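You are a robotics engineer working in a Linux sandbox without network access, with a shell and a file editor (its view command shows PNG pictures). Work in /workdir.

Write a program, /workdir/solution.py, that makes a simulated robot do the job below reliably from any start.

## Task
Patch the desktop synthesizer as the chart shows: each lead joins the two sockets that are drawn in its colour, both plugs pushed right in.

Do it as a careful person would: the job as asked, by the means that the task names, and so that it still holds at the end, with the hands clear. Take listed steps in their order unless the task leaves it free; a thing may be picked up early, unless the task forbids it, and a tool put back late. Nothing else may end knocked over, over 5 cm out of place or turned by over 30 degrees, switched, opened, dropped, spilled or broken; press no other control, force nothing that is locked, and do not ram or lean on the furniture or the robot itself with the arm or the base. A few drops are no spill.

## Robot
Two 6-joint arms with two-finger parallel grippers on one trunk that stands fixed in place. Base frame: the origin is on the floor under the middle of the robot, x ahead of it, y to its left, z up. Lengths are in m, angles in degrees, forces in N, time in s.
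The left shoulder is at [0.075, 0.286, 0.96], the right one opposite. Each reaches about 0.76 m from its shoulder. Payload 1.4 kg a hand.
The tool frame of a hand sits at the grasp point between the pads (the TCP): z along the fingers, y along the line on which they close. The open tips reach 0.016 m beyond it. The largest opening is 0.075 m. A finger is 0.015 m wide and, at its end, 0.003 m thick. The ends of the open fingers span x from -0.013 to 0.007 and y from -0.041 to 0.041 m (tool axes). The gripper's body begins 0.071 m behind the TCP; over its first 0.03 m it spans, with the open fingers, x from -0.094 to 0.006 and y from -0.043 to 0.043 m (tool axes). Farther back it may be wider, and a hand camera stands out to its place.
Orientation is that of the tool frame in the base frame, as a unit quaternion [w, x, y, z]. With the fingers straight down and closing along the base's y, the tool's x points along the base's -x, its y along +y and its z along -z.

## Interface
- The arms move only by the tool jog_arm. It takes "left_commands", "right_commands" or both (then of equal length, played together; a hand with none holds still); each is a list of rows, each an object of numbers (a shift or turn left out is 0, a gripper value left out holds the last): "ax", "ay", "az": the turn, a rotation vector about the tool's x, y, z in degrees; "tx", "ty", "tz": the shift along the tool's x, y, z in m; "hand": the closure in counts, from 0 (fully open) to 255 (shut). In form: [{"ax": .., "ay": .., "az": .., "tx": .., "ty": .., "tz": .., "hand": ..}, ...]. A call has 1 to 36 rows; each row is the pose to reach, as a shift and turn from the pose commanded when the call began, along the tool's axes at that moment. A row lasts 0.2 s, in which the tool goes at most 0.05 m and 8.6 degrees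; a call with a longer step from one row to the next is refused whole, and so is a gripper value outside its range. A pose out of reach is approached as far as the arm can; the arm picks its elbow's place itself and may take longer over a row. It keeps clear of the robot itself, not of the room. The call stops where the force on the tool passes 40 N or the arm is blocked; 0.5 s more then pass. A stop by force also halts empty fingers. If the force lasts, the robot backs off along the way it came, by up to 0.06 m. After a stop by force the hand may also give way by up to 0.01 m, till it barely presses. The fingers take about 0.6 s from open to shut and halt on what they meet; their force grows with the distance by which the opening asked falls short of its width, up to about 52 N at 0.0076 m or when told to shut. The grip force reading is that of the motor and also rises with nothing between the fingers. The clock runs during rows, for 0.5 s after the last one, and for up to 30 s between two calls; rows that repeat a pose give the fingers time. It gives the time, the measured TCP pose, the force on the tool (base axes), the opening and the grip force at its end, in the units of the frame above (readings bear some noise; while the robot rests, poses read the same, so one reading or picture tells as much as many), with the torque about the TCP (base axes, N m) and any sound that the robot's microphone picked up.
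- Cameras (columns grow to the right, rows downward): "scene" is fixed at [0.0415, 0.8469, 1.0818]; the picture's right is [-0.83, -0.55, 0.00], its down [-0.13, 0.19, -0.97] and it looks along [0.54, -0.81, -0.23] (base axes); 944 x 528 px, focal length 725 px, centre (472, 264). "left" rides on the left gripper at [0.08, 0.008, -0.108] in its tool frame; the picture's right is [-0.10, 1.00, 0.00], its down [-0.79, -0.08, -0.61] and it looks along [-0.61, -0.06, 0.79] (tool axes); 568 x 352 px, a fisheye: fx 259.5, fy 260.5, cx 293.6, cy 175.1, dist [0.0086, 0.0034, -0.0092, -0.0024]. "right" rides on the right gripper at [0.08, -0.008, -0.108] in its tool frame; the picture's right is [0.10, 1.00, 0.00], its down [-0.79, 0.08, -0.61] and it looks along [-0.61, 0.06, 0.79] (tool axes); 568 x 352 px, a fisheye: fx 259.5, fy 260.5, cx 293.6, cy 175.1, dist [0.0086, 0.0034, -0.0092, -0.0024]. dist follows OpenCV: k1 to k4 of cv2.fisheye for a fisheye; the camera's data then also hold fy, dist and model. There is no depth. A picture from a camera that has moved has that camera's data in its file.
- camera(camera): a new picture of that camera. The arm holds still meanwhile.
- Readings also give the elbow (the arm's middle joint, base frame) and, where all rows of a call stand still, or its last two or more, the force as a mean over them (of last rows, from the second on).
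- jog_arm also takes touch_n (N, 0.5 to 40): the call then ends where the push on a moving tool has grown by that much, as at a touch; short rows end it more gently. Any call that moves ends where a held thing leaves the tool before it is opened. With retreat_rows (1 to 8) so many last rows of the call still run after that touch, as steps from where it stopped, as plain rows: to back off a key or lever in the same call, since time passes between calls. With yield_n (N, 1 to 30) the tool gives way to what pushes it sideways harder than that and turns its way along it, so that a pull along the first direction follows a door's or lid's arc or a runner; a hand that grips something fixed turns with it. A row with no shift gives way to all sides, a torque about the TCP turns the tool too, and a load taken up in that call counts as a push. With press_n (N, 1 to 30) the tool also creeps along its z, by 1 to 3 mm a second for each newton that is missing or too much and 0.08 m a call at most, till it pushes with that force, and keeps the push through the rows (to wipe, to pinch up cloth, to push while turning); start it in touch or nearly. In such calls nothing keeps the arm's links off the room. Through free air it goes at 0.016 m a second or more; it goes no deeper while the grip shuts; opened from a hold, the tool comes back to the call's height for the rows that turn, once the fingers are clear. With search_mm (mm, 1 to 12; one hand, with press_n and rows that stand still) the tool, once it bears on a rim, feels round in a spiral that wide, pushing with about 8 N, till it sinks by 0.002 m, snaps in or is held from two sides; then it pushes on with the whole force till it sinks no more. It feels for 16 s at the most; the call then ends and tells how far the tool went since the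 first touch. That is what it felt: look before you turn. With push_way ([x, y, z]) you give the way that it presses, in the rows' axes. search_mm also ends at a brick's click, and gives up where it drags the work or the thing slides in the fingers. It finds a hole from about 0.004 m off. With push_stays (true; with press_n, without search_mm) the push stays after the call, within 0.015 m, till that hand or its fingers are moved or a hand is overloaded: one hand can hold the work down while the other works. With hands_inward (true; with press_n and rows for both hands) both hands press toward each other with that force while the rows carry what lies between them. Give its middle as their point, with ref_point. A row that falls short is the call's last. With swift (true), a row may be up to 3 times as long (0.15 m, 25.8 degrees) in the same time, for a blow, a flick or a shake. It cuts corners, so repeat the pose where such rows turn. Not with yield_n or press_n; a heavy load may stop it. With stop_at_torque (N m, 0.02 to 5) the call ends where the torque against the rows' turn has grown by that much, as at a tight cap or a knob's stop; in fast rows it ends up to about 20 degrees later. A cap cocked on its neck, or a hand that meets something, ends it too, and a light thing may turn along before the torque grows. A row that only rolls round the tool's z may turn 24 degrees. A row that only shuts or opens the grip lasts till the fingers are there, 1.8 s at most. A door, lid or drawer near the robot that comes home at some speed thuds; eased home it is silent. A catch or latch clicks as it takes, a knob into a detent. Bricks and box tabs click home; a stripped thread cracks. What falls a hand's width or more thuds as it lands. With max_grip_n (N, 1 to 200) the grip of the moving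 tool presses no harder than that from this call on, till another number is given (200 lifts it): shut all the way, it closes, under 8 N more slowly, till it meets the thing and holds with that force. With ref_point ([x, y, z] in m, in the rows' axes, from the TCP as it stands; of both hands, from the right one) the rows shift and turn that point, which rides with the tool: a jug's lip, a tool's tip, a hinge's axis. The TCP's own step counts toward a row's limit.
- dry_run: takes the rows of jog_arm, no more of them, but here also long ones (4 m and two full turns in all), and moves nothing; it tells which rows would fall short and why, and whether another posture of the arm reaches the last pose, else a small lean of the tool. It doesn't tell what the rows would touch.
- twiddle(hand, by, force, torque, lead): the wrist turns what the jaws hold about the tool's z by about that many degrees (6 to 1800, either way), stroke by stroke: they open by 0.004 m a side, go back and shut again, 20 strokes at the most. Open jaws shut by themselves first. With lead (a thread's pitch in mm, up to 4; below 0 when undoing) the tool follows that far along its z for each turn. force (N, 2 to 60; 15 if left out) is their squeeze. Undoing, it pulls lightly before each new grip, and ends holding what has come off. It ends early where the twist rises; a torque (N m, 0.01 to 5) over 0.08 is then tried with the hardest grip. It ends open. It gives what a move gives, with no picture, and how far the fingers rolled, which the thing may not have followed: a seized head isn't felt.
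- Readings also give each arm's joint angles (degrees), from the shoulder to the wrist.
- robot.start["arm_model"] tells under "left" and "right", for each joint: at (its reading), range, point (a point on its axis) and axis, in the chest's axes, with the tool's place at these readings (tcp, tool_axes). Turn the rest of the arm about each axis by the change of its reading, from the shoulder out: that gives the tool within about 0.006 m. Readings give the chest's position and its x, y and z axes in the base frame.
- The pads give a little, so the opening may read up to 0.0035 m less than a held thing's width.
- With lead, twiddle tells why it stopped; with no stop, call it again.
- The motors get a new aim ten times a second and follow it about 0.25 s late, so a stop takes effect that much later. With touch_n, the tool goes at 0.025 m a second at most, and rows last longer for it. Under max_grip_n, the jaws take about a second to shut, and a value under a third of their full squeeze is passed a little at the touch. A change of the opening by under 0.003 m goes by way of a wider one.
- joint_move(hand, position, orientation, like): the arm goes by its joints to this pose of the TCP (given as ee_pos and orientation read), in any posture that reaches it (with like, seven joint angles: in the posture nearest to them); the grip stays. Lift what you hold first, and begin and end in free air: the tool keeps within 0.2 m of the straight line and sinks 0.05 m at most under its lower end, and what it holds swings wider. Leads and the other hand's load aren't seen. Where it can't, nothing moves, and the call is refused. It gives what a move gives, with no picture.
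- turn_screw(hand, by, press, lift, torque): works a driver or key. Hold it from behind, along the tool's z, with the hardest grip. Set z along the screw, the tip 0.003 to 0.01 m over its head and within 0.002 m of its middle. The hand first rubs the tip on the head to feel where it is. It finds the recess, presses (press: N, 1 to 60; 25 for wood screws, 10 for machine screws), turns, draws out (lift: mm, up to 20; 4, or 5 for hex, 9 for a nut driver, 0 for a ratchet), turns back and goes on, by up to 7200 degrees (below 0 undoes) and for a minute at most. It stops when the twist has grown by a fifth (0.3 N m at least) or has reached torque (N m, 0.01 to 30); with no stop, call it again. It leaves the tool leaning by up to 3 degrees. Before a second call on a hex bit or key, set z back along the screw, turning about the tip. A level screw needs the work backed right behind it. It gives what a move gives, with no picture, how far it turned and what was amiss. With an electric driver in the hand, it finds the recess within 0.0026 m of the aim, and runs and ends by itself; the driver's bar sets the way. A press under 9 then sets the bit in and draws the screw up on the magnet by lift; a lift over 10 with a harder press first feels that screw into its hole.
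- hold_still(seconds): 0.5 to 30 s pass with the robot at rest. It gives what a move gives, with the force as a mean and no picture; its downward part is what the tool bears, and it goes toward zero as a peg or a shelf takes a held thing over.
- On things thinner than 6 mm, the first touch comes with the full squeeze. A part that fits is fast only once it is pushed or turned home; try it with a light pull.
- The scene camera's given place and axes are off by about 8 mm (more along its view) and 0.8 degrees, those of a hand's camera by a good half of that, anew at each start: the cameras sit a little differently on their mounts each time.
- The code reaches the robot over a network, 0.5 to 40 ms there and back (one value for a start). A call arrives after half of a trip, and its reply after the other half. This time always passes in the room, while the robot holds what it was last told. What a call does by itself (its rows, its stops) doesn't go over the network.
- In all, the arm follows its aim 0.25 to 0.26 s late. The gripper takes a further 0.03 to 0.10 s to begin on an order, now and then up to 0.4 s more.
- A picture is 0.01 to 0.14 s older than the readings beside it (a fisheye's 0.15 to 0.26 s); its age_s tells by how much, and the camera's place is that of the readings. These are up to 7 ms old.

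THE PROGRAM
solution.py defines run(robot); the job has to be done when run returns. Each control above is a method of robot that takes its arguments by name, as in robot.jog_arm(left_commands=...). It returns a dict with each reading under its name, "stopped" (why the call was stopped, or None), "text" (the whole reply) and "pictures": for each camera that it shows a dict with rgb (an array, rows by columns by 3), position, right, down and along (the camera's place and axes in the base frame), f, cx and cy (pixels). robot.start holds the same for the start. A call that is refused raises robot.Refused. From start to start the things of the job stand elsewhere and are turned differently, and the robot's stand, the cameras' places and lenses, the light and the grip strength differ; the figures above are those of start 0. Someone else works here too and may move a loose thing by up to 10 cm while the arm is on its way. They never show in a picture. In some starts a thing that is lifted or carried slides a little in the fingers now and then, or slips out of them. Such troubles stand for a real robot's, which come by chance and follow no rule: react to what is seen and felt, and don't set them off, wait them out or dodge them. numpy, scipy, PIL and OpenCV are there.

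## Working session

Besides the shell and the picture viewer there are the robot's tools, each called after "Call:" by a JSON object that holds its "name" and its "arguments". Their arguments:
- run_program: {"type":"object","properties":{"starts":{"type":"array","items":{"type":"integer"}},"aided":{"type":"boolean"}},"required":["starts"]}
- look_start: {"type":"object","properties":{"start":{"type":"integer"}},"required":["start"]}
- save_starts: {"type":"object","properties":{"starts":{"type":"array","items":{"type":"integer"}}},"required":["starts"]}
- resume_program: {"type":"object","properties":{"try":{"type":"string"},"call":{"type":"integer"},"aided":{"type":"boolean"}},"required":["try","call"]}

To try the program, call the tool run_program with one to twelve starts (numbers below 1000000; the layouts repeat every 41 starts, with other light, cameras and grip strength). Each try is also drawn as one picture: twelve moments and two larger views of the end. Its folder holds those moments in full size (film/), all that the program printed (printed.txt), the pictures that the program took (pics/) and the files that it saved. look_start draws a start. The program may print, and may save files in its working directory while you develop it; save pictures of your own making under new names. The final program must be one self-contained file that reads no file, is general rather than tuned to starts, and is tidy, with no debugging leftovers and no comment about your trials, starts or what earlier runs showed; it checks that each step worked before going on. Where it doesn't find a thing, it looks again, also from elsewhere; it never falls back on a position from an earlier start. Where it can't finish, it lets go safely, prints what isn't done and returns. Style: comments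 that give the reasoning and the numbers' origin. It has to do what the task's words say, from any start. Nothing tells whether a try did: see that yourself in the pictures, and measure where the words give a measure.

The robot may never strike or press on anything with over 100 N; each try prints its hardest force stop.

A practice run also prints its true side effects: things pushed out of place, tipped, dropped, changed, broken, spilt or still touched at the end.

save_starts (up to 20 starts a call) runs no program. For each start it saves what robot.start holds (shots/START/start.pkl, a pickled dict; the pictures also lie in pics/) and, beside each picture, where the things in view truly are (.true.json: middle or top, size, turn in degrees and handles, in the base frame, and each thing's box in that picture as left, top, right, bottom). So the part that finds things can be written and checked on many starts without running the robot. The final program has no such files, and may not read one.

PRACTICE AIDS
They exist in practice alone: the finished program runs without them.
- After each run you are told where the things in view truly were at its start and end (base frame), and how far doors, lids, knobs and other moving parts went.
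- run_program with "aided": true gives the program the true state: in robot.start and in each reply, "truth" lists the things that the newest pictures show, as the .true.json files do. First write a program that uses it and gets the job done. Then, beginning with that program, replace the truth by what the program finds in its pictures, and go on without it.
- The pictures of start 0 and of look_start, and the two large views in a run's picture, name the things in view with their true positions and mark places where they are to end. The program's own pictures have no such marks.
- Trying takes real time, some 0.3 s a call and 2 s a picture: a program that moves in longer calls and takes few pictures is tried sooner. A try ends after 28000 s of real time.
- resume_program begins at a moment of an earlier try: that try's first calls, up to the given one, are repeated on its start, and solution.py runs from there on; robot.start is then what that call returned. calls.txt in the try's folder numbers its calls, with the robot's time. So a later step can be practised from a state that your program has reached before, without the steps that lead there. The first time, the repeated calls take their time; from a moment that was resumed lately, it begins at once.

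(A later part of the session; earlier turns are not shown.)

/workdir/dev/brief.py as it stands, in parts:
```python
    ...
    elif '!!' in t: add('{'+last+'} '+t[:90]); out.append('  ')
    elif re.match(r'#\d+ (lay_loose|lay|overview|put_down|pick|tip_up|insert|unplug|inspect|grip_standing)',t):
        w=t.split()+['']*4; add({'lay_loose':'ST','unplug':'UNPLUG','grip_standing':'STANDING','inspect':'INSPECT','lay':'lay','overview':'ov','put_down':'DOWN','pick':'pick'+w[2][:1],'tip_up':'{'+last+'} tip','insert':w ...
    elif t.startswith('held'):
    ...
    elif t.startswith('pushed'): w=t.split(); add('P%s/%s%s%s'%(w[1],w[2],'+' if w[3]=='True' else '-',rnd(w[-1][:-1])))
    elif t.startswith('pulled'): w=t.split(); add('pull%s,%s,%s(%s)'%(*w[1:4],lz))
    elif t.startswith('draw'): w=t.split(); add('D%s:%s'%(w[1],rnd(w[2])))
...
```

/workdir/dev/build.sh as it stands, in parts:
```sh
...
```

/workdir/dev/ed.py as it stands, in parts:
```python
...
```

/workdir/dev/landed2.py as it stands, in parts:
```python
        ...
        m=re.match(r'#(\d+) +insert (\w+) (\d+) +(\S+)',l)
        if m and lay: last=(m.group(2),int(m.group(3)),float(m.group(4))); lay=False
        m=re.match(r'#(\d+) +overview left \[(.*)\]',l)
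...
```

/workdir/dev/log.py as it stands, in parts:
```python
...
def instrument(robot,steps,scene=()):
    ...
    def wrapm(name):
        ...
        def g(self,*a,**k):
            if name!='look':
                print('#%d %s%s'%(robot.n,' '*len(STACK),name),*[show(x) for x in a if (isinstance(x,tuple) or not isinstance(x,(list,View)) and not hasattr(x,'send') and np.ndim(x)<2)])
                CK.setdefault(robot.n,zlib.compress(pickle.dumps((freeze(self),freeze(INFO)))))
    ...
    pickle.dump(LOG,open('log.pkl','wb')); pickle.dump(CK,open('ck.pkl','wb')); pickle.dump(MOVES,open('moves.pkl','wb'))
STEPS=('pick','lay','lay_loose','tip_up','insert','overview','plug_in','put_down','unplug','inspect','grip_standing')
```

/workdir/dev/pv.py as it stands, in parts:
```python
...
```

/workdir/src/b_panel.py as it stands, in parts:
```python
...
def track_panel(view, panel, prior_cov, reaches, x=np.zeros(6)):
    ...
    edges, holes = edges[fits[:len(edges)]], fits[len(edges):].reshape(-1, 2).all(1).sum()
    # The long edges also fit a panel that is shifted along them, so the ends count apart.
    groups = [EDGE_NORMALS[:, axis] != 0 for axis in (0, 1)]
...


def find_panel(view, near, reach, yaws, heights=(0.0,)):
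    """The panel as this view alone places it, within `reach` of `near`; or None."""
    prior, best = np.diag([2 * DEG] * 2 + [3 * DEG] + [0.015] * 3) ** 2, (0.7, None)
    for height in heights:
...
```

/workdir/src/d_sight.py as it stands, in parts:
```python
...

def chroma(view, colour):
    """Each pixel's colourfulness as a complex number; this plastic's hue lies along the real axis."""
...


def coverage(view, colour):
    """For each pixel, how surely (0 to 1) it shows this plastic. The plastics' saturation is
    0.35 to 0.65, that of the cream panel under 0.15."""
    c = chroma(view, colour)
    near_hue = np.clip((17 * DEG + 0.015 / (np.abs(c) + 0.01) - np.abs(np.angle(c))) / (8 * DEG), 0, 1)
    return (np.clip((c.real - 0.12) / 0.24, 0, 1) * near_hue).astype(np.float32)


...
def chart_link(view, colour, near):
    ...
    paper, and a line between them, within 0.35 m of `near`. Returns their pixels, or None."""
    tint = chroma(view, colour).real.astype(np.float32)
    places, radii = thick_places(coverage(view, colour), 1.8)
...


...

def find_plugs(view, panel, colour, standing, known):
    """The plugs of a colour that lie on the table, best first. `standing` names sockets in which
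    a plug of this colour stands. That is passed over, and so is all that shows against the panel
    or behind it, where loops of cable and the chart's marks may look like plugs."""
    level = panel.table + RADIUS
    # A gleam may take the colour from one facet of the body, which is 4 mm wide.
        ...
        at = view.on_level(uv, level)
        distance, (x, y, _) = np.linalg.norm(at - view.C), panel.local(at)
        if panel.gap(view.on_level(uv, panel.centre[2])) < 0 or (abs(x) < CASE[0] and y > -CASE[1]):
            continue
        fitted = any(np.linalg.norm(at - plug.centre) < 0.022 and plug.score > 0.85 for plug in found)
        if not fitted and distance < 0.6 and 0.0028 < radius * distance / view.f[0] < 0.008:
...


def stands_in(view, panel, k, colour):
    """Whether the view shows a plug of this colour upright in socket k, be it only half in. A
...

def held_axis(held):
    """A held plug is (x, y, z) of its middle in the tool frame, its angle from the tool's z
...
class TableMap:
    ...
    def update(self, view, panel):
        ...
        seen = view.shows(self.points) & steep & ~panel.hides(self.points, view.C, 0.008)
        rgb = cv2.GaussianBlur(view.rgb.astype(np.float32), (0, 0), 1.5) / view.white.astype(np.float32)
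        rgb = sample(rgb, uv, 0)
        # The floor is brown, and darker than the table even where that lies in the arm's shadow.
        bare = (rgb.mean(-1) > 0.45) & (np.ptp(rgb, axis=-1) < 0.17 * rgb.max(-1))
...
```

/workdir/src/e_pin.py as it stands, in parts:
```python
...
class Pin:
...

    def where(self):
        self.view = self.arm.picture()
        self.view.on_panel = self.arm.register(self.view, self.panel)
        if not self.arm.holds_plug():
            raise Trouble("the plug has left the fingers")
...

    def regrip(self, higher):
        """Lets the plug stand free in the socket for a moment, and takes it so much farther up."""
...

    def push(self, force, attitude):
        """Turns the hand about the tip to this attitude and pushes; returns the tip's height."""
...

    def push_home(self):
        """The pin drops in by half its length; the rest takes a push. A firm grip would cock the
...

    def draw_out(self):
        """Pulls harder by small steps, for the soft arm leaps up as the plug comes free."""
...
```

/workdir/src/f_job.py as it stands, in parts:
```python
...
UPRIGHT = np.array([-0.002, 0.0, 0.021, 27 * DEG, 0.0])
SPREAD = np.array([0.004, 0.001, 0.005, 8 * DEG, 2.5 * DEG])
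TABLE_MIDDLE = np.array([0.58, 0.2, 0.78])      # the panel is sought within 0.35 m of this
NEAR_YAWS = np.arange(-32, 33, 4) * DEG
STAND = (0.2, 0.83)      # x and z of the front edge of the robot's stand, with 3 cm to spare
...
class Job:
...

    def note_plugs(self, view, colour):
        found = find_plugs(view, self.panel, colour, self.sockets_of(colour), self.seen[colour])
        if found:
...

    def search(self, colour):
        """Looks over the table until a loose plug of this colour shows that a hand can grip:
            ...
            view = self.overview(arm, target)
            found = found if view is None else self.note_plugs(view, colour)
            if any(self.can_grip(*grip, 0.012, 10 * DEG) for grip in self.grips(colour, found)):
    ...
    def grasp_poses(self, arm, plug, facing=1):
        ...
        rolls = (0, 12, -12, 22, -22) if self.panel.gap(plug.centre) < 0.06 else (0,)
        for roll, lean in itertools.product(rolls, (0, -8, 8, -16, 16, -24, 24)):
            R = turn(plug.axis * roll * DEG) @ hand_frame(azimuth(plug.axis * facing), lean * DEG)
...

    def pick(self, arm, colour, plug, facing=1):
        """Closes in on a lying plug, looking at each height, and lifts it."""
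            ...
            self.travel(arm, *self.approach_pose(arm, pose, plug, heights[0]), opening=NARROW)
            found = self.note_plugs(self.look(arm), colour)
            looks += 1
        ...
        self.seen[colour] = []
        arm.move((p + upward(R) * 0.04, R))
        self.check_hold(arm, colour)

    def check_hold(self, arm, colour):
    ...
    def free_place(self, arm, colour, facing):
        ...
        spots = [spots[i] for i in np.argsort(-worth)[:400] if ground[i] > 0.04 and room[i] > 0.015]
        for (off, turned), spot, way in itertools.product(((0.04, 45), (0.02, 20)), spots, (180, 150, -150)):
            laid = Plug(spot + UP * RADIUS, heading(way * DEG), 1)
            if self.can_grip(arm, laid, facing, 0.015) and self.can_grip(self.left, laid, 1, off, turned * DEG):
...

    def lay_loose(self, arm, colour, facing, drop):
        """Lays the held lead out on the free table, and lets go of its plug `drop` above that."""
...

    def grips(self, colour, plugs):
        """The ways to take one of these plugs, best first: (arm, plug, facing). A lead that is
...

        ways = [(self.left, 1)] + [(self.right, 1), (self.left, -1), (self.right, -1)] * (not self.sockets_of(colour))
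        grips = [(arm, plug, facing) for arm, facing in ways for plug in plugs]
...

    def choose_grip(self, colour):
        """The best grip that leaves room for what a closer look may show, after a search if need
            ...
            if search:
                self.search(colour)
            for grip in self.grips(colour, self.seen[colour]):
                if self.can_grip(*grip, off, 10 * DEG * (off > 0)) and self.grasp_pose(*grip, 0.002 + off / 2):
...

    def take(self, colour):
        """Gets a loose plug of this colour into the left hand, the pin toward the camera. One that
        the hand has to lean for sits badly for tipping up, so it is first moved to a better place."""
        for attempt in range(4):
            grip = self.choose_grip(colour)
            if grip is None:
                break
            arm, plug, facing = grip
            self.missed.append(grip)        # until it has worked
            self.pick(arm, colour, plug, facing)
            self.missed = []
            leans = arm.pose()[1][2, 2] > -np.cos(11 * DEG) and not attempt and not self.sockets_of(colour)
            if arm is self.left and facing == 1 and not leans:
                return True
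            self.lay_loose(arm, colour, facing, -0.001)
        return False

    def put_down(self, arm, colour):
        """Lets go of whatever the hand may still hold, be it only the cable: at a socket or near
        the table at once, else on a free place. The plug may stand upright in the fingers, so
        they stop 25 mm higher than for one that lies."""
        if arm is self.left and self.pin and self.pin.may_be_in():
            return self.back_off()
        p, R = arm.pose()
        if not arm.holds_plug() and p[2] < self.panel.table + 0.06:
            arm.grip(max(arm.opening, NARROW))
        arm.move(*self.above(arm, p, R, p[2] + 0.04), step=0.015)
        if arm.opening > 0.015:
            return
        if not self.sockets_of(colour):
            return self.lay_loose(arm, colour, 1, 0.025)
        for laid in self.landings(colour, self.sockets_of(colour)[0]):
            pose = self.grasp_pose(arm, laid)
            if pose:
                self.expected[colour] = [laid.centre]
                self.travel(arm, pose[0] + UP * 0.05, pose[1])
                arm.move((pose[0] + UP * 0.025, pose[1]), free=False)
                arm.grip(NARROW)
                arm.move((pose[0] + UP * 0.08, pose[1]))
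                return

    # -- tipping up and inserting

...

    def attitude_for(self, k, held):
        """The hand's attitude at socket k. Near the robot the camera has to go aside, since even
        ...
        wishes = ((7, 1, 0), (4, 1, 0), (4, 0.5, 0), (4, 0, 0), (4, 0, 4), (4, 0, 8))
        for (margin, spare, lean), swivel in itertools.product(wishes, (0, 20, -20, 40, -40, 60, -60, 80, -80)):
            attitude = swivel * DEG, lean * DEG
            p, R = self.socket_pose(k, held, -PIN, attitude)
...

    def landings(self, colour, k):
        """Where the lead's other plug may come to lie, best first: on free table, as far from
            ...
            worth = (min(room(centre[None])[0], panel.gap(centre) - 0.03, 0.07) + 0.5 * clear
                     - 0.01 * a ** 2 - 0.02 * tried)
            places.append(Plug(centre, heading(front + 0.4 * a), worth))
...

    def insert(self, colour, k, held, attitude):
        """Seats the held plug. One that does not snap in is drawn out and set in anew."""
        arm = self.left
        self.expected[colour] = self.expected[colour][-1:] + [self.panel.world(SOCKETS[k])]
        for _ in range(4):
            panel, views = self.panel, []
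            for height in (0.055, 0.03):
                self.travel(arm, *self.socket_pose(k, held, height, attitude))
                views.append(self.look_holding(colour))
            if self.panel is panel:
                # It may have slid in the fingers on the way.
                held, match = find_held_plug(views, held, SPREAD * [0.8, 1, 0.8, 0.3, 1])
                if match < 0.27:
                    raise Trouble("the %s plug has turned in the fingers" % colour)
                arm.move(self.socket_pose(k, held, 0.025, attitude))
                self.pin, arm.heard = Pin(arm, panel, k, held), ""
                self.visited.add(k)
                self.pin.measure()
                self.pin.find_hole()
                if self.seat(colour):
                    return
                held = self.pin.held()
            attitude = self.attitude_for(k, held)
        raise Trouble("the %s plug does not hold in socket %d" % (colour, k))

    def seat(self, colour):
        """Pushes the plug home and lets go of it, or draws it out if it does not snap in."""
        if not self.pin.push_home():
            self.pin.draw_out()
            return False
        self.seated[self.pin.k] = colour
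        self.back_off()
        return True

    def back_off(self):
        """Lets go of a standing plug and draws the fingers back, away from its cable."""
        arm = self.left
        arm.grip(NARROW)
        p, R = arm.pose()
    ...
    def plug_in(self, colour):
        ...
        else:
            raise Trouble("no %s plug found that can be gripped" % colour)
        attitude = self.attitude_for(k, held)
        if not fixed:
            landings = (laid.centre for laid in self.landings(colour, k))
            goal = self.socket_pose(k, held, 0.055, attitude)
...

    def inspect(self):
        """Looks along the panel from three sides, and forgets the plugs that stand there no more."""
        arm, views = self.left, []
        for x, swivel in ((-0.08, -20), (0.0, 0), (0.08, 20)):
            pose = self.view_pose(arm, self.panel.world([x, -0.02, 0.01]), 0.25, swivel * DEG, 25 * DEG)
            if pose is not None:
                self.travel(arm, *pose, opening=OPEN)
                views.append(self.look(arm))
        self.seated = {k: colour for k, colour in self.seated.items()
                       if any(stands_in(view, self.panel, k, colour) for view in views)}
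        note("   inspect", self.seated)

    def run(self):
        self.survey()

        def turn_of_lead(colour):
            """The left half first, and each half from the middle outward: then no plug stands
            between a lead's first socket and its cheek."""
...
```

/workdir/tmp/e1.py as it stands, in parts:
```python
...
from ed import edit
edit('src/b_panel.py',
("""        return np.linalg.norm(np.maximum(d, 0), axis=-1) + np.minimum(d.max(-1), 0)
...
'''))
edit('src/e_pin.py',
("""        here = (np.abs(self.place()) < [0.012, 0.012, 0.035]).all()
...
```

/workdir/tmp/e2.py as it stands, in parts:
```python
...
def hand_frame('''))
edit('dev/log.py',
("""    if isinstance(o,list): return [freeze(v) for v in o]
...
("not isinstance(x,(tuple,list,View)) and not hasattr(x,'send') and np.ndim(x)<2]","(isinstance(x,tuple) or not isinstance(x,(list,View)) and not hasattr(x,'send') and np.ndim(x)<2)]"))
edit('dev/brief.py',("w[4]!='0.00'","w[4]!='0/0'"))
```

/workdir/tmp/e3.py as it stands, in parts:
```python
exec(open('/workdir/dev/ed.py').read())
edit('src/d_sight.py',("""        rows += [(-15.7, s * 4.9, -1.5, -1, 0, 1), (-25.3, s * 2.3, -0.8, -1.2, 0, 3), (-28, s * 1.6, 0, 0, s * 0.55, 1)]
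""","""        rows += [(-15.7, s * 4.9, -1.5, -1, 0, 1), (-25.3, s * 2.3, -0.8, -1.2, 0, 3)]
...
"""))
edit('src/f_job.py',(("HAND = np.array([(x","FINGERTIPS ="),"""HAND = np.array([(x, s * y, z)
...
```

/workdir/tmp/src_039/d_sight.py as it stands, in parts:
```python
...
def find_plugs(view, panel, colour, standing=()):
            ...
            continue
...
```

View /workdir/tmp/a.png

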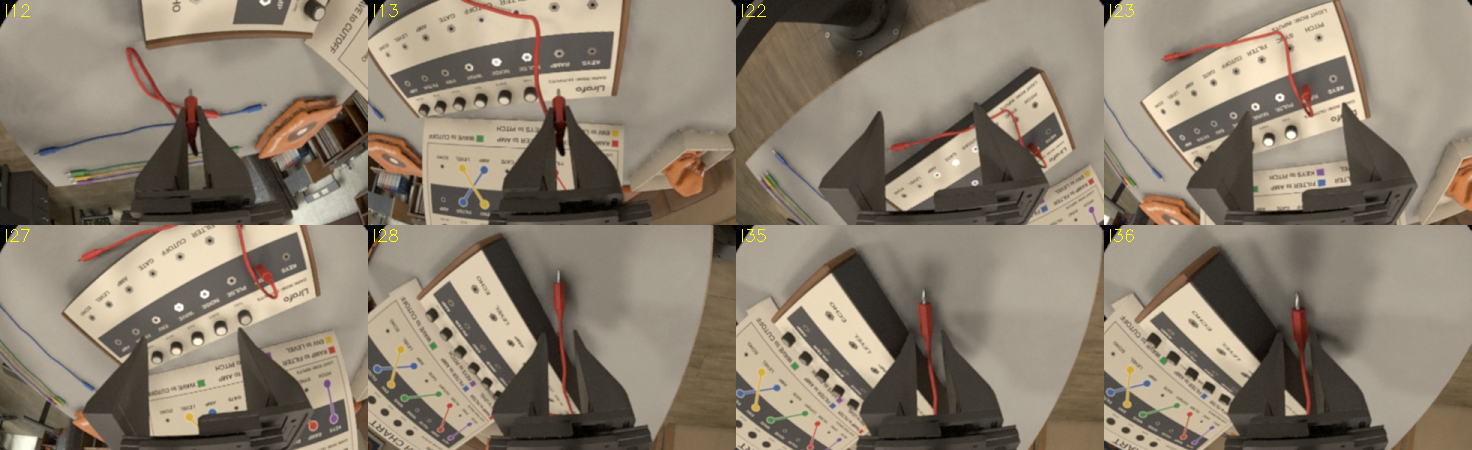

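```bash
cd /workdir/dev; python3 - <<'EOF'
from hv import *
M=pickle.load(open('/workdir/runs/060_start64/moves.pkl','rb')); L=pickle.load(open('/workdir/runs/060_start64/log.pkl','rb'))
arm=Arm(Fake(23),'left')
for m in M:
    if 147<=m['n']<=155: print(m['n'],m['where'][-1:],'cmd',arm.forward(m['path'][-1])[0]*1e3,'at',arm.forward(m['q'])[0]*1e3,m['force'])
for e in L:
    if e['tag']==('left',36): print(e['hand'][1].round(2),e['near'][0]*1e3,e['near'][1])
    if e['tag'] in (('left',37),('left',38)): print([(t['centre'],t['yaw'],t['tilt']) for t in e['truth'] if t['name']=='red patch plug'])
EOF
cat > heldflat.py <<'EOF'
from hv import *
E=entries(['056','060'],None); R=[]
for i,e in enumerate(E[:-1]):
    if e['where'][-1:]==['tip_up'] and E[i-1]['where'][-1:]==['pick'] and E[i+1]['where'][-1:]==['tip_up'] and E[i+1]['near']:
        t=E[i+1]; ang=t['near'][1]['tilt']+t['lean']
        if 75<ang<95 and len(R)%3: R.append(None); continue
        h,s=find_held_plug([view_of(e),view_of(t)],np.array([.0105,0,.009,88*DEG,0]),np.array([.003,.0015,.003,15*DEG,3*DEG]))
        R.append((ang,h[3]/DEG,s,*(h[:3]-t['near'][0])*1e3))
R=np.array(sorted(r for r in R if r)); print(' '.join('%.0f>%.0f(%.2f)'%tuple(r[:3]) for r in R)); print(R[:,3:].mean(0),R[:,3:].std(0))
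EOF
python3 heldflat.py
```

```text
148 ['pick'] cmd [428.52  96.87 767.36] at [428.37  96.47 770.9 ] [-1.4  1.3  1.8]
151 ['pick'] cmd [427.68 101.   750.69] at [430.87  97.06 761.68] [-1.5 -0.3  8. ]
152 ['pick'] cmd [427.68 101.   750.69] at [431.17  96.76 761.48] [-0.5 -0.4  5. ]
153 ['pick'] cmd [412.11 100.62 800.93] at [413.38  99.75 797.58] [ 3.1 -1.4 -2. ]
154 ['put_down'] cmd [411.53 100.45 800.17] at [411.68 100.65 797.09] [ 2.  -0.7 -0.7]
155 ['put_down'] cmd [415.72  98.45 843.87] at [412.28 100.65 836.89] [-0.4  0.8 -2.2]
[[-0.06 -0.92  0.39]
 [-0.96  0.16  0.23]
 [-0.27 -0.36 -0.89]] [10.99  2.01 19.99] {'name': 'red patch plug', 'centre': [0.434, 0.095, 0.749], 'size': [0.011, 0.011, 0.052], 'yaw': -170.0, 'tilt': 73, 'foot_top_z': [0.734, 0.764]}
[([0.513, 0.295, 0.794], 11.0, 0), ([0.443, 0.102, 0.749], -165.0, 75)]
[([0.513, 0.295, 0.794], 11.0, 0), ([0.443, 0.102, 0.749], -165.0, 75)]
64>68(0.45) 64>68(0.52) 66>63(0.37) 66>65(0.55) 67>66(0.46) 69>70(0.40) 69>67(0.49) 70>62(0.59) 71>70(0.39) 71>64(0.62) 71>67(0.52) 71>62(0.61) 71>66(0.57) 72>65(0.58) 72>70(0.49) 72>67(0.59) 72>67(0.47) 72>65(0.57) 72>68(0.56) 72>68(0.44) 73>66(0.52) 73>70(0.43) 73>73(0.54) 73>67(0.45) 74>72(0.48) 74>72(0.48) 74>72(0.51) 74>71(0.44) 74>70(0.55) 74>74(0.36) 75>74(0.40) 75>72(0.51) 75>69(0.43) 76>70(0.56) 77>77(0.45) 78>75(0.58) 78>79(0.43) 78>76(0.50) 80>76(0.37) 81>78(0.51) 82>87(0.51) 83>88(0.44) 84>81(0.54) 85>87(0.28) 85>84(0.40) 87>84(0.59) 89>88(0.38) 89>85(0.14) 89>109(0.17) 90>88(0.49) 90>91(0.42) 90>87(0.49) 90>87(0.56) 91>92(0.39) 91>89(0.51) 91>88(0.47) 91>89(0.44) 92>89(0.29) 92>90(0.31) 92>89(0.38) 93>91(0.45) 93>91(0.49) 93>93(0.37) 98>97(0.40) 99>94(0.46) 99>98(0.39) 99>96(0.34) 100>98(0.45) 105>106(0.38) 106>106(0.44) 107>107(0.38) 115>116(0.32)
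[ 0.19 -0.7  -0.87] [1.07 1.59 1.64]
```

```bash
cd /workdir/dev; python3 - <<'EOF'
from hv import *
M=pickle.load(open('/workdir/runs/060_start56/moves.pkl','rb'))
arm=Arm(Fake(15),'left')
for m in M:
    if 910<=m['n']<=926: print(m['n'],m['o'],len(m['path']),'from',arm.forward(m['q0'])[0]*1e3,'cmd',arm.forward(m['path'][-1])[0]*1e3,'at',arm.forward(m['q'])[0]*1e3,m['force'])
EOF
sed -n 478,492p ../runs/060_start56/printed.txt | cut -c1-140; python3 pv.py 060_start56 0.75 4 l207 l208 l209 l211 l212 l213 l214 l215
```

```text
910 ['pressing', 'max_grip_n'] 2 from [430.29 417.38 808.91] cmd [434.23 417.42 808.02] at [430.79 417.58 809.11] [-2.2  0.1  1.4]
912 ['pressing', 'max_grip_n'] 2 from [430.79 417.58 809.11] cmd [434.23 417.42 808.02] at [430.79 417.58 809.11] [-2.2 -0.8  0.8]
913 ['pressing'] 26 from [430.79 417.58 809.11] cmd [374.69 403.33 770.23] at [427.89 417.68 807.31] [ 1.4  1.5 12.8]
914 ['pressing'] 3 from [427.89 417.68 807.31] cmd [420.68 415.87 801.45] at [429.89 418.58 809.01] [-1.   0.4  3.2]
916 ['pressing'] 2 from [429.89 418.58 809.01] cmd [429.89 418.58 809.01] at [430.09 418.88 809.41] [ 0.5 -0.4  0.2]
917 ['pressing', 'max_grip_n'] 2 from [430.09 418.88 809.41] cmd [429.89 418.58 809.01] at [430.1  419.58 809.51] [ 1.   0.2 -0.5]
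918 ['pressing', 'max_grip_n'] 2 from [430.1  419.58 809.51] cmd [429.89 418.58 809.01] at [431.29 417.18 811.41] [0.1 1.5 2.4]
919 ['pressing'] 26 from [431.29 417.18 811.41] cmd [356.09 398.02 762.77] at [427.29 417.98 807.71] [-0.3  0.4 19.1]
920 ['pressing'] 3 from [427.29 417.98 807.71] cmd [420.09 416.15 801.87] at [430.99 418.18 810.31] [1.8 0.8 3.3]
922 ['pressing'] 2 from [430.99 418.18 810.31] cmd [430.99 418.18 810.31] at [431.29 418.38 810.61] [0.4 0.9 1.7]
923 ['pressing', 'max_grip_n'] 2 from [431.29 418.38 810.61] cmd [430.99 418.18 810.31] at [431.19 418.38 810.51] [1.3 0.5 0.5]
924 ['pressing', 'max_grip_n'] 2 from [431.19 418.38 810.51] cmd [430.99 418.18 810.31] at [431.19 418.18 810.51] [1.3 0.5 1. ]
925 ['pressing'] 26 from [431.19 418.18 810.51] cmd [355.92 398.77 761.89] at [427.09 418.58 807.71] [ 0.6  0.4 17.8]
926 ['pressing'] 3 from [427.09 418.58 807.71] cmd [419.89 416.74 801.88] at [430.79 419.28 809.91] [ 1.  -0.4  4.2]
#903      l209 28/32 53/69 h5  @gri
#905      l210 21/31 46/69 h5 pur [ 3.4 -2.2 63.8] tilt 0 lean 27 z 794 @gri
#907      l211 18/26 47/65 h4 pur [-3.5  0.1 34.5] tilt 0 lean 27 z 794 @gri
#909      l212 14/23 44/63 h4 pur [-5.8  1.  21.4] tilt 0 lean 27 z 794 @gri
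#911      l213 17/26 44/63 h5 pur [-4.9  0.4 21.3] tilt 1 lean 27 z 794 @gri
#915      l214 16/24 41/63 h4 pur [-5.   0.4 21.3] tilt 1 lean 27 z 794 @plu
      pushed 0 0 True [ 1.4  1.5 12.8]
      depth [  0.6  -0.2 -14. ] fingers 11.3
   |#918 stopped in row 1 (left hand): the force on the tool passed its limit at 40 N (the readings are from after the stop); the commanded 
#921      l215 18/25 41/63 h3 pur [-3.5  0.2 22.2] tilt 1 lean 27 z 794 @plu
      pushed 1 0 True [-0.3  0.4 19.1]
      depth [ -0.2  -1.  -15.4] fingers 12.7
#927      l216 17/25 42/64 h5 pur [-3.6  0.2 22. ] tilt 1 lean 27 z 794 @plu
      pushed 2 0 True [ 0.6  0.4 17.8]
      depth [  0.3  -1.4 -16. ] fingers 12.5
```

View /workdir/tmp/a.png

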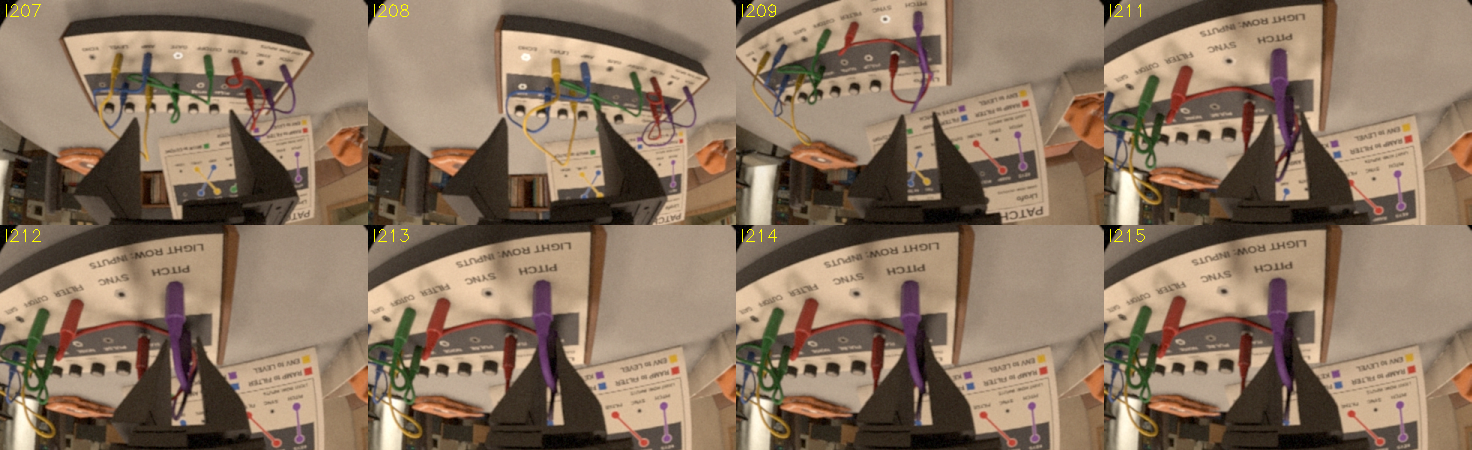

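```bash
cd /workdir; rm -rf tmp/src_060; cp -r src tmp/src_060; cat > tmp/e4.py <<'EOF'
exec(open('/workdir/dev/ed.py').read())
edit('src/b_panel.py',
(("    # The long edges also fit a panel","\n\ndef find_panel"),'''    # The long edges also fit a panel that is shifted along them, so the ends count apart. A few
    # points alone tell nothing against it, since a cable may hide them.
    groups = [EDGE_NORMALS[:, axis] != 0 for axis in (0, 1)]
    view.counts = [(int(g[edges].sum()), int((g & visible).sum())) for g in groups], int(holes)
    counts = [(g[edges].sum() + holes, (g & visible).sum()) for g in groups]
    return x, info, min(max((agree + 1) / (shown + 2), 0.5 * (shown < 5)) for agree, shown in counts)
'''))
edit('src/d_sight.py',
(("def chroma(view, colour):","def coverage"),'''def balanced(view, blur=0.6):
    """The picture, smoothed, with the table as white."""
    return cv2.GaussianBlur(view.rgb.astype(np.float32), (0, 0), blur) / view.white.astype(np.float32)


def chroma(rgb, colour):
    """Colourfulness as a complex number; this plastic's hue lies along the real axis."""
    r, g, b = np.moveaxis(rgb, -1, 0)
    return ((r - (g + b) / 2) + 0.866j * (g - b)) / (rgb.max(-1) + 0.1) * np.exp(-1j * HUES[colour] * DEG)


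'''),
("    c = chroma(view, colour)\n","    c = chroma(balanced(view), colour)\n"),
("tint = chroma(view, colour).real","tint = chroma(balanced(view), colour).real"),
("""        rgb = cv2.GaussianBlur(view.rgb.astype(np.float32), (0, 0), 1.5) / view.white.astype(np.float32)
        rgb = sample(rgb, uv, 0)
""","""        rgb = sample(balanced(view, 1.5), uv, 0)
"""),
("""        distance, (x, y, _) = np.linalg.norm(at - view.C), panel.local(at)
        if panel.gap(view.on_level(uv, panel.centre[2])) < 0 or (abs(x) < CASE[0] and y > -CASE[1]):
            continue
""","""        distance = np.linalg.norm(at - view.C)
        if not on_open_table(view, panel, at):
            continue
"""),
("def find_plugs(view, panel, colour, standing, known):\n"+'''    """The plugs of a colour that lie on the table, best first. `standing` names sockets in which
    a plug of this colour stands. That is passed over, and so is all that shows against the panel
    or behind it, where loops of cable and the chart's marks may look like plugs."""
''','''def on_open_table(view, panel, points):
    """Against the panel and behind it, loops of cable and the chart's marks would mislead."""
    x, y, _ = np.moveaxis(panel.local(points), -1, 0)
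    return ~panel.hides(points, view.C) & ((abs(x) > CASE[0]) | (y < -CASE[1]))


def find_plugs(view, panel, colour, standing, known):
    """The plugs of a colour that lie on the table, best first. `standing` names sockets in which
    a plug of this colour stands, and `known` are the plugs as last seen."""
'''),
("def stands_in(",'''def find_cable(view, panel, colour, standing, known):
    """Straight stretches of a lead's cable, 2 cm or more from other leads; each is given as the plug
    that the same grip would take. Those near a plug come first, or near the case, which may hide one."""
    def seen(hue):
        rows, columns = np.nonzero(coverage(view, hue) > 0.5)
        points = view.on_level(np.c_[columns, rows], panel.table + 0.002)
        return points[(np.linalg.norm(points - view.C, axis=1) < 0.45) & on_open_table(view, panel, points)]

    points, others = seen(colour), np.vstack([seen(hue) for hue in HUES if hue != colour])
    plugs, found = find_plugs(view, panel, colour, standing, []), []
    for at in np.unique(np.round(points / 0.006), axis=0) * 0.006:
        near = points[np.linalg.norm(flat(points - at), axis=1) < 0.018]
        middle = near.mean(0)
        (_, across, along), axes = np.linalg.eigh((near - middle).T @ (near - middle) / len(near))
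        if along > 0.008 ** 2 and across < 0.003 ** 2 and not (np.linalg.norm(others - middle, axis=1) < 0.02).any():
            before = min(known, key=lambda stretch: np.linalg.norm(stretch.centre - middle), default=None)
            axis = axes[:, 2] * np.sign(axes[:, 2] @ (before.axis if before else -middle))
            end = min([np.linalg.norm(plug.centre - middle) for plug in plugs] + [panel.gap(middle) + 0.03])
            found.append(Plug(np.r_[(middle + 0.01 * axis)[:2], panel.table + RADIUS], axis, -end))
    return sorted(found, key=lambda stretch: -stretch.score)


def stands_in('''),
("def held_axis(held):",'''def rim_gap(view, panel, k, colour):
    """How far above socket k the rim of its plug stands, or None if that is hidden. Along five
    lines down the plug's side, it is where the colour ends; good to 0.4 mm from near by."""
    mouth, heights = panel.world(SOCKETS[k]), np.arange(-28, 49) * 0.00025
    side = np.array([heading(azimuth(view.C - mouth) + a * DEG) for a in (-45, -25, 0, 25, 45)])
    rgb = sample(balanced(view), view.pixel(mouth + 0.0052 * side[:, None] + UP * heights[:, None]), 0)
    c = chroma(rgb, colour)
    # The cream face outshines the plug's edge, unless the step in brightness counts too.
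    tone = c.real * (rgb.max(-1) + 0.1) - 0.3 * rgb.min(-1)
    at = np.clip(peaks(tone[:, 12:] - tone[:, :-12])[0] + 6, 10, len(heights) - 11)
    above, below = (c[np.arange(5), np.round(at).astype(int) + step] for step in (10, -10))
    clear = (above.real > 0.17) & (np.abs(np.angle(above)) < 25 * DEG) & (np.abs(below) < 0.2)
    return heights[0] + 0.00025 * np.median(at[clear]) if view.on_panel and clear.sum() >= 3 else None


def held_axis(held):'''))
edit('src/e_pin.py',
("""    def where(self):
        self.view = self.arm.picture()
        self.view.on_panel = self.arm.register(self.view, self.panel)
""","""    def look(self):
        self.view = self.arm.picture()
        self.view.on_panel = self.arm.register(self.view, self.panel)
        return self.view

    def where(self):
        self.look()
"""),
(("    def regrip(self, higher):","    def push(self"),'''    def let_go(self, colour):
        """Lets the plug stand free in the socket; returns the gap under its rim, if that shows."""
        self.arm.play([self.arm.q] * 2, pressing=True)
        self.arm.grip(0.017)
        return rim_gap(self.look(), self.panel, self.k, colour)

    def regrip(self, higher):
        """Takes hold of it again, so much farther up."""
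        arm = self.arm
        p, R = arm.pose()
        if higher:
            arm.move((p + UP * higher, R), free=False)
        arm.grip(0, 30)
        self.tip = (p + R @ self.tip - arm.pose()[0]) @ arm.pose()[1]

'''),
(("    def push_home(self):","    def draw_out"),'''    def push_home(self, colour):
        """The pin drops in by half its length; the rest takes a push. A firm grip would cock the
        plug in the socket, so the hand begins with one that lets it turn upright.

        A cable that is caught under the plug's rim lifts it again by 2 mm once it is let go;
        repeated and leaning pushes mostly squeeze it out. So the plug is home only if it has
        snapped in and then shows no gap. If the rim is hidden, a push must gain no more than the
        1.5 mm by which the pads creep. Returns whether it has snapped in, and whether it is home."""
        arm, upright, before = self.arm, self.arm.pose()[1], np.inf
        arm.grip(0, 14)
        for i, lean in enumerate((0, 0, 0, 7, 0, 0, -7, 0)):
            height = self.push(PUSH if i else 15, upright @ turn([0, -lean * DEG, 0]))
            snapped = arm.heard.rfind("snap") > arm.heard.rfind("pop")
            fingers = height + (arm.pose()[1] @ (FINGERTIP - self.tip))[2]
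            note("      pushed", i, lean, snapped, self.pushed)
            note("      depth", (self.place() * 1e3).round(1), "fingers %.1f" % (fingers * 1e3))
            down = snapped and lean == 0
            if down or fingers < 0.003:
                gap = self.let_go(colour)
                note("      gap", None if gap is None else round(gap * 1e3, 1))
                if down and i and (before - 0.0015 < height < 0.0012 - PIN if gap is None else gap < 0.001):
                    return True, True
                self.regrip(0.009 * (fingers < 0.003))
            else:
                arm.grip(0, 30)
            before = height if down else np.inf
        return snapped, False

'''))
edit('src/f_job.py',
("""SPREAD = np.array([0.004, 0.001, 0.005, 8 * DEG, 2.5 * DEG])
""","""SPREAD = np.array([0.004, 0.001, 0.005, 8 * DEG, 2.5 * DEG])
LYING = np.array([0.0105, 0.0, 0.009, 85 * DEG, 0.0])      # and where it sits as it is picked up
"""),
("""    def note_plugs(self, view, colour):
        found = find_plugs(view,""","""    def note_plugs(self, view, colour, find=find_plugs):
        found = find(view,"""),
("    def search(self, colour):","    def search(self, colour, find):"),
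("found = found if view is None else self.note_plugs(view, colour)","found = found if view is None else self.note_plugs(view, colour, find)"),
("""them when the plug is tipped up. Beside the case, the hand may roll away from it.\"\"\"""",
 """them when the plug is tipped up, and a slight lean gives that a head start. Beside the case,
        the hand may roll away from it.\"\"\""""),
("(0, -8, 8, -16, 16, -24, 24)):","(-8, 0, -16, 8, 16, -24, 24)):"),
("    def pick(self, arm, colour, plug, facing=1):","    def pick(self, arm, colour, plug, facing, find=find_plugs):"),
("found = self.note_plugs(self.look(arm), colour)","found = self.note_plugs(self.look(arm), colour, find)"),
("""        arm.move((p + upward(R) * 0.04, R))
        self.check_hold(arm, colour)
""","""        arm.move((p + upward(R) * 0.04, R))
"""),
("""        for (off, turned), spot, way in itertools.product(((0.04, 45), (0.02, 20)), spots, (180, 150, -150)):
""","""        ways = (180, 150, -150) if facing > 0 else (110, 80, -130)      # the wrist turns 120 degrees either way
        for (off, turned), spot, way in itertools.product(((0.04, 45), (0.02, 20)), spots, ways):
"""),
(("    def lay_loose(self","    def grips(self"),'''    def lay_down(self, arm, colour, facing, drop):
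        """Lays the held plug where the left hand can take it, and lets go `drop` above the table."""
        if self.sockets_of(colour):
            landings = self.landings(colour, self.sockets_of(colour)[0])
            laid = next((laid for laid in landings if self.grasp_pose(arm, laid)), None)
            if laid is None:
                raise Trouble("no free place for the %s plug" % colour)
            p, R = self.grasp_pose(arm, laid)
            self.travel(arm, p + UP * 0.05, R)
        else:
            laid, (p, R) = self.free_place(arm, colour, facing)
            ways = np.array([heading(azimuth(-laid.axis) + a) for a in np.arange(-70, 71, 10) * DEG])
            lanes = laid.centre + ways[:, None] * np.linspace(0.08, 0.28, 6)[:, None]
            ground, room = self.map.room(self.panel)(lanes).min(1), self.map.room(self.panel, colour)(lanes).mean(1)
            worth = 3 * np.minimum(ground, 0.06) + np.minimum(room, 0.04) - 0.03 * ways @ laid.axis
            self.lay(arm, colour, 0.335, 0.05, laid.centre + 0.22 * ways[np.argsort(-worth)], (p + UP * 0.035, R))
        arm.move((p + UP * drop, R), step=0.01, free=False)
        arm.grip(NARROW)
        arm.move((p + UP * 0.08, R))
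        self.seen[colour], self.expected[colour] = [laid], [laid.centre]

'''),
("[(self.right, 1), (self.left, -1), (self.right, -1)]","[(self.right, 1), (self.right, -1), (self.left, -1)]"),
("    def choose_grip(self, colour):","    def choose_grip(self, colour, find=find_plugs):"),
("                self.search(colour)\n","                self.search(colour, find)\n"),
(("    def take(self, colour):","    # -- tipping up"),'''    def take(self, colour):
        """Gets a loose plug of this colour into the left hand, the pin toward the camera. One that
        points up in the fingers would slide instead of tipping, so it is first laid down anew."""
        for attempt in range(4):
            grip = self.choose_grip(colour)
            if grip is None:
                break
            arm, plug, facing = grip
            self.missed.append(grip)        # until it has worked
            self.pick(arm, colour, plug, facing)
            self.check_hold(arm, colour)
            self.missed = []
            if arm is self.left and facing == 1:
                held, match = find_held_plug([self.look(arm)], LYING, SPREAD * [0.8, 1.5, 0.6, 2, 1])
                if attempt or match < 0.25 or held[3] < 96 * DEG:
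                    return True
            self.lay_down(arm, colour, facing, -0.001)
        return False

    def fetch(self, colour):
        """Takes a lead by its cable and lays it out anew, when neither of its plugs can be gripped."""
        self.seen[colour], self.missed = [], []
        grip = self.choose_grip(colour, find_cable)
        if grip is None:
            raise Trouble("the %s lead is not found within reach" % colour)
        arm, stretch, facing = grip
        self.pick(arm, colour, stretch, facing, find_cable)
        self.lay_down(arm, colour, facing, 0.005)
        self.seen[colour] = []

    def put_down(self, arm, colour):
        """Lets go of whatever the hand may still hold, be it only the cable: at a socket or near
        the table at once, else on a free place. The plug may stand upright in the fingers, so
        they stop 25 mm higher than for one that lies."""
        if arm is self.left and self.pin and self.pin.may_be_in():
            return self.back_off()
        p, R = arm.pose()
        if not arm.holds_plug() and p[2] < self.panel.table + 0.06:
            arm.grip(max(arm.opening, NARROW))
        arm.move(*self.above(arm, p, R, p[2] + 0.04), step=0.015)
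        if arm.opening < 0.015:
            expected = self.expected[colour]
            self.lay_down(arm, colour, 1, 0.025)
            self.expected[colour] += expected

'''),
("""    def attitude_for(self, k, held):""","""    def attitude_for(self, k, held, failed=()):"""),
("""to spare. Far out, the wrist may not bend enough to hold the plug quite upright.\"\"\"""",
"""to spare. Far out, the wrist may not bend enough to hold the plug quite upright. Turning
        well away from an attitude that has failed also takes the cable off the socket.\"\"\""""),
("""        for (margin, spare, lean), swivel in itertools.product(wishes, (0, 20, -20, 40, -40, 60, -60, 80, -80)):
""","""        swivels = sorted((0, 20, -20, 40, -40, 60, -60, 80, -80),
                         key=lambda swivel: any(abs(swivel * DEG - old[0]) < 25 * DEG for old in failed))
        for (margin, spare, lean), swivel in itertools.product(wishes, swivels):
"""),
("    def landings(self, colour, k):","    def landings(self, colour, k, swivel=0.0):"),
("""may catch on a corner, and a place that has been tried before is likely to fail again.\"\"\"""",
"""may catch on a corner, straight before the swivelled hand it would run across the socket,
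        and a place that has been tried before is likely to fail again.\"\"\""""),
("- 0.01 * a ** 2 - 0.02 * tried)","- 0.01 * a ** 2 - 0.015 * (abs(a - swivel) < 15 * DEG) - 0.02 * tried)"),
("self.landings(colour, k))","self.landings(colour, k, attitude[0]))"),
(("    def insert(self","    def back_off"),'''    def insert(self, colour, k, held, attitude):
        """Seats the held plug. One that does not go right home is drawn out and set in anew."""
        arm, failed = self.left, []
        self.expected[colour] = self.expected[colour][-1:] + [self.panel.world(SOCKETS[k])]
        for _ in range(5):
            panel, views = self.panel, []
            for height in (0.055, 0.03):
                self.travel(arm, *self.socket_pose(k, held, height, attitude))
                views.append(self.look_holding(colour))
            if self.panel is panel:
                # It may have slid in the fingers on the way.
                held, match = find_held_plug(views, held, SPREAD * [0.8, 1, 0.8, 0.3, 1])
                if match < 0.25:
                    raise Trouble("the %s plug has turned in the fingers" % colour)
                arm.move(self.socket_pose(k, held, 0.025, attitude))
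                self.pin, arm.heard = Pin(arm, panel, k, held), ""
                self.visited.add(k)
                self.pin.measure()
                self.pin.find_hole()
                if self.seat(colour, strict=len(failed) < 2):
                    return
                held = self.pin.held()
                failed.append(attitude)
            attitude = self.attitude_for(k, held, failed)
        raise Trouble("the %s plug does not hold in socket %d" % (colour, k))

    def seat(self, colour, strict=True):
        """Pushes the plug home and lets go of it, or else draws it out. If not `strict`, one that
        has snapped in is left for the last inspection."""
        snapped, home = self.pin.push_home(colour)
        if not (home if strict else snapped):
            self.pin.draw_out()
            return False
        self.seated[self.pin.k] = colour
        self.back_off()
        return True

'''),
("""            raise Trouble("no %s plug found that can be gripped" % colour)
""","""            return self.fetch(colour)
"""),
(("    def inspect(self):","        note(\"   inspect\""),'''    def inspect(self):
        """Looks along the panel from several sides, and forgets the plugs that stand there no more
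        or have risen. From so far off, the gap under a rim is good to 1.5 mm."""
        arm, views = self.left, []
        for x, swivel in ((-0.1, -25), (-0.1, 20), (0.0, 0), (0.08, -20), (0.08, 25)):
            pose = self.view_pose(arm, self.panel.world([x, -0.02, 0.01]), 0.22, swivel * DEG, 25 * DEG)
            if pose is not None:
                self.travel(arm, *pose, opening=OPEN)
                views.append(self.look(arm))

        def is_home(k, colour):
            gaps = [gap for gap in (rim_gap(view, self.panel, k, colour) for view in views) if gap is not None]
            note("   gaps", k, np.round(np.array(gaps) * 1e3, 1))
            return np.median(gaps or 0) < 0.0016 and any(stands_in(view, self.panel, k, colour) for view in views)

        self.seated = {k: colour for k, colour in self.seated.items() if is_home(k, colour)}
'''))
edit('dev/log.py',("'lay_loose'","'lay_down','fetch'"),("not hasattr(x,'send')","not hasattr(x,'send') and not callable(x)"))
edit('dev/brief.py',("(lay_loose|lay|","(lay_down|fetch|lay_loose|lay|"),("{'lay_loose':'ST',","{'lay_loose':'ST','lay_down':'ST','fetch':'FETCH',"),
("    elif t.startswith('pulled')","    elif t.startswith('gap '): add('g'+t[4:].replace('None','?'))\n    elif t.startswith('gaps'): add(t[5:].replace(' [',':['))\n    elif t.startswith('pulled')"))
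edit('dev/landed2.py',("float(m.group(4))","m.group(4)"))
EOF
python3 tmp/e4.py; python3 dev/names.py | grep -v "unused local"; awk 'length>120{print FILENAME": "FNR": "length}' src/*.py; python3 dev/smoke.py | cut -c1-150 | tail -3
cd dev; cat > t_cable.py <<'EOF'
from hv import *
import time
E=entries(['060_start66'],None); ims=[]
for w in sys.argv[1:]:
    e=[e for e in E if e['tag'][0][0]+str(e['tag'][1])==w][0]; v=view_of(e); P=Panel(*e['panel']); t=time.time()
    F=find_cable(v,P,'purple',[],[]); print(w,len(F),[(f.centre[:2].round(3),round(azimuth(f.axis)/DEG),round(f.score,3)) for f in F[:2]],'%.1fs'%(time.time()-t))
    im=v.rgb[:,:,::-1].copy()
    for f in F: cv2.line(im,*[tuple(v.pixel(f.centre-.01*f.axis+s*f.axis*.004-UP*.0035).round().astype(int)) for s in (-1,1)],(0,0,255),1)
    ims.append(im[:300,40:530]); v.on_panel=True; print([rim_gap(v,P,k,'red') for k in (1,10,2)])
sheet(ims,3,'/workdir/tmp/a.png')
EOF
python3 t_cable.py l47 r10 r12 l48 l50 l51
```

```text
never used: []
src/f_job.py: 246: 123
1 [(np.float64(0.0), np.float64(0.0)), (np.float64(0.0), np.float64(0.0)), (np.float64(0.0), np.float64(0.0)), (np.float64(0.0), np.float64(0.0))] hel
   0.012 0 None   0.012 180 None   0.02 0 None   0.02 180 [ 0.35  0.14 -0.93]   0.03 0 [ 0.24 -0.05 -0.97]   0.03 180 [ 0.14  0.21 -0.97]   0.05 0 [ 0
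[0.25 0.53 0.75] [0.26 0.53 0.76] [0.26 0.53 0.82] 4 0.2s
l47 42 [(array([0.54, 0.06]), 97, np.float64(-0.097)), (array([0.54, 0.06]), 97, np.float64(-0.097))] 0.1s
[None, np.float64(0.0003904708095576999), None]
r10 18 [(array([ 0.59, -0.04]), 154, np.float64(-0.115)), (array([ 0.59, -0.04]), 155, np.float64(-0.118))] 0.1s
[None, None, None]
r12 62 [(array([0.57, 0.12]), -165, np.float64(-0.005)), (array([0.56, 0.12]), -165, np.float64(-0.006))] 0.1s
[np.float64(0.000598875371626729), np.float64(0.0008999851124240473), None]
l48 12 [(array([0.55, 0.02]), 110, np.float64(-0.131)), (array([0.55, 0.02]), 111, np.float64(-0.132))] 0.1s
[np.float64(0.00045993347672068814), np.float64(0.00015608956346850264), None]
l50 46 [(array([0.54, 0.08]), -97, np.float64(-0.05)), (array([0.54, 0.08]), -94, np.float64(-0.053))] 0.1s
[None, None, None]
l51 37 [(array([0.54, 0.07]), -90, np.float64(-0.059)), (array([0.54, 0.07]), -90, np.float64(-0.059))] 0.1s
[np.float64(6.652493549077869e-05), np.float64(-0.0006647282040220682), None]
```

View /workdir/tmp/a.png

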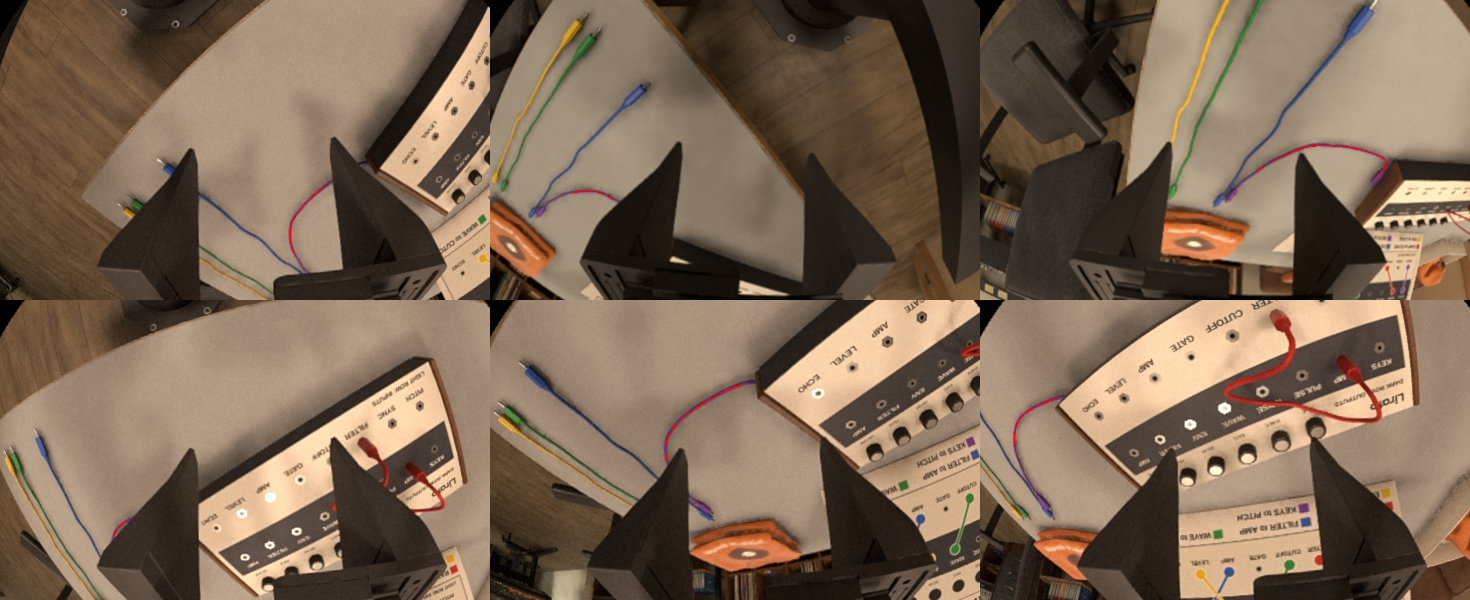

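```bash
cd /workdir; cat > tmp/e5.py <<'EOF'
exec(open('/workdir/dev/ed.py').read())
edit('src/d_sight.py',("""        if along > 0.008 ** 2 and across < 0.003 ** 2 and not (np.linalg.norm(others - middle, axis=1) < 0.02).any():
""","""        room = np.linalg.norm(others - middle, axis=1).min(initial=panel.gap(middle) / 2)
        if along > 0.008 ** 2 and across < 0.003 ** 2 and room > 0.02:
"""),
('''"""Straight stretches of a lead's cable, 2 cm or more from other leads; each is given as the plug
    that the same grip would take. Those near a plug come first, or near the case, which may hide one."""''',
'''"""Straight stretches of a lead's cable, 2 cm from other leads and 4 cm from the case; each is
    given as the plug that the same grip would take. Those near a plug come first, or near the case,
    which may hide one."""'''))
EOF
python3 tmp/e5.py; cat dev/ck.sh; cat > dev/e61.py <<'EOF'
def experiment(robot):
    instrument(robot,STEPS,('insert',))
    job=restore(robot)
    job.patch('purple'); job.patch('green'); job.inspect(); job.clear_hands()
EOF
dev/ck.sh 060_start66 241; dev/build.sh dev/state.py dev/e61.py
```

```text
#!/bin/bash
# ck.sh RUN N -> dev/state.py
cd /workdir; python3 - "$1" "$2" <<'PY'
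import sys,glob,base64,pickle
b=pickle.load(open(glob.glob('runs/%s*/ck.pkl'%sys.argv[1])[0],'rb'))[int(sys.argv[2])]
open('dev/state.py','w').write('STATE=%r\nSTATE_N=%s\n'%(base64.b64encode(b),sys.argv[2]))
PY
```

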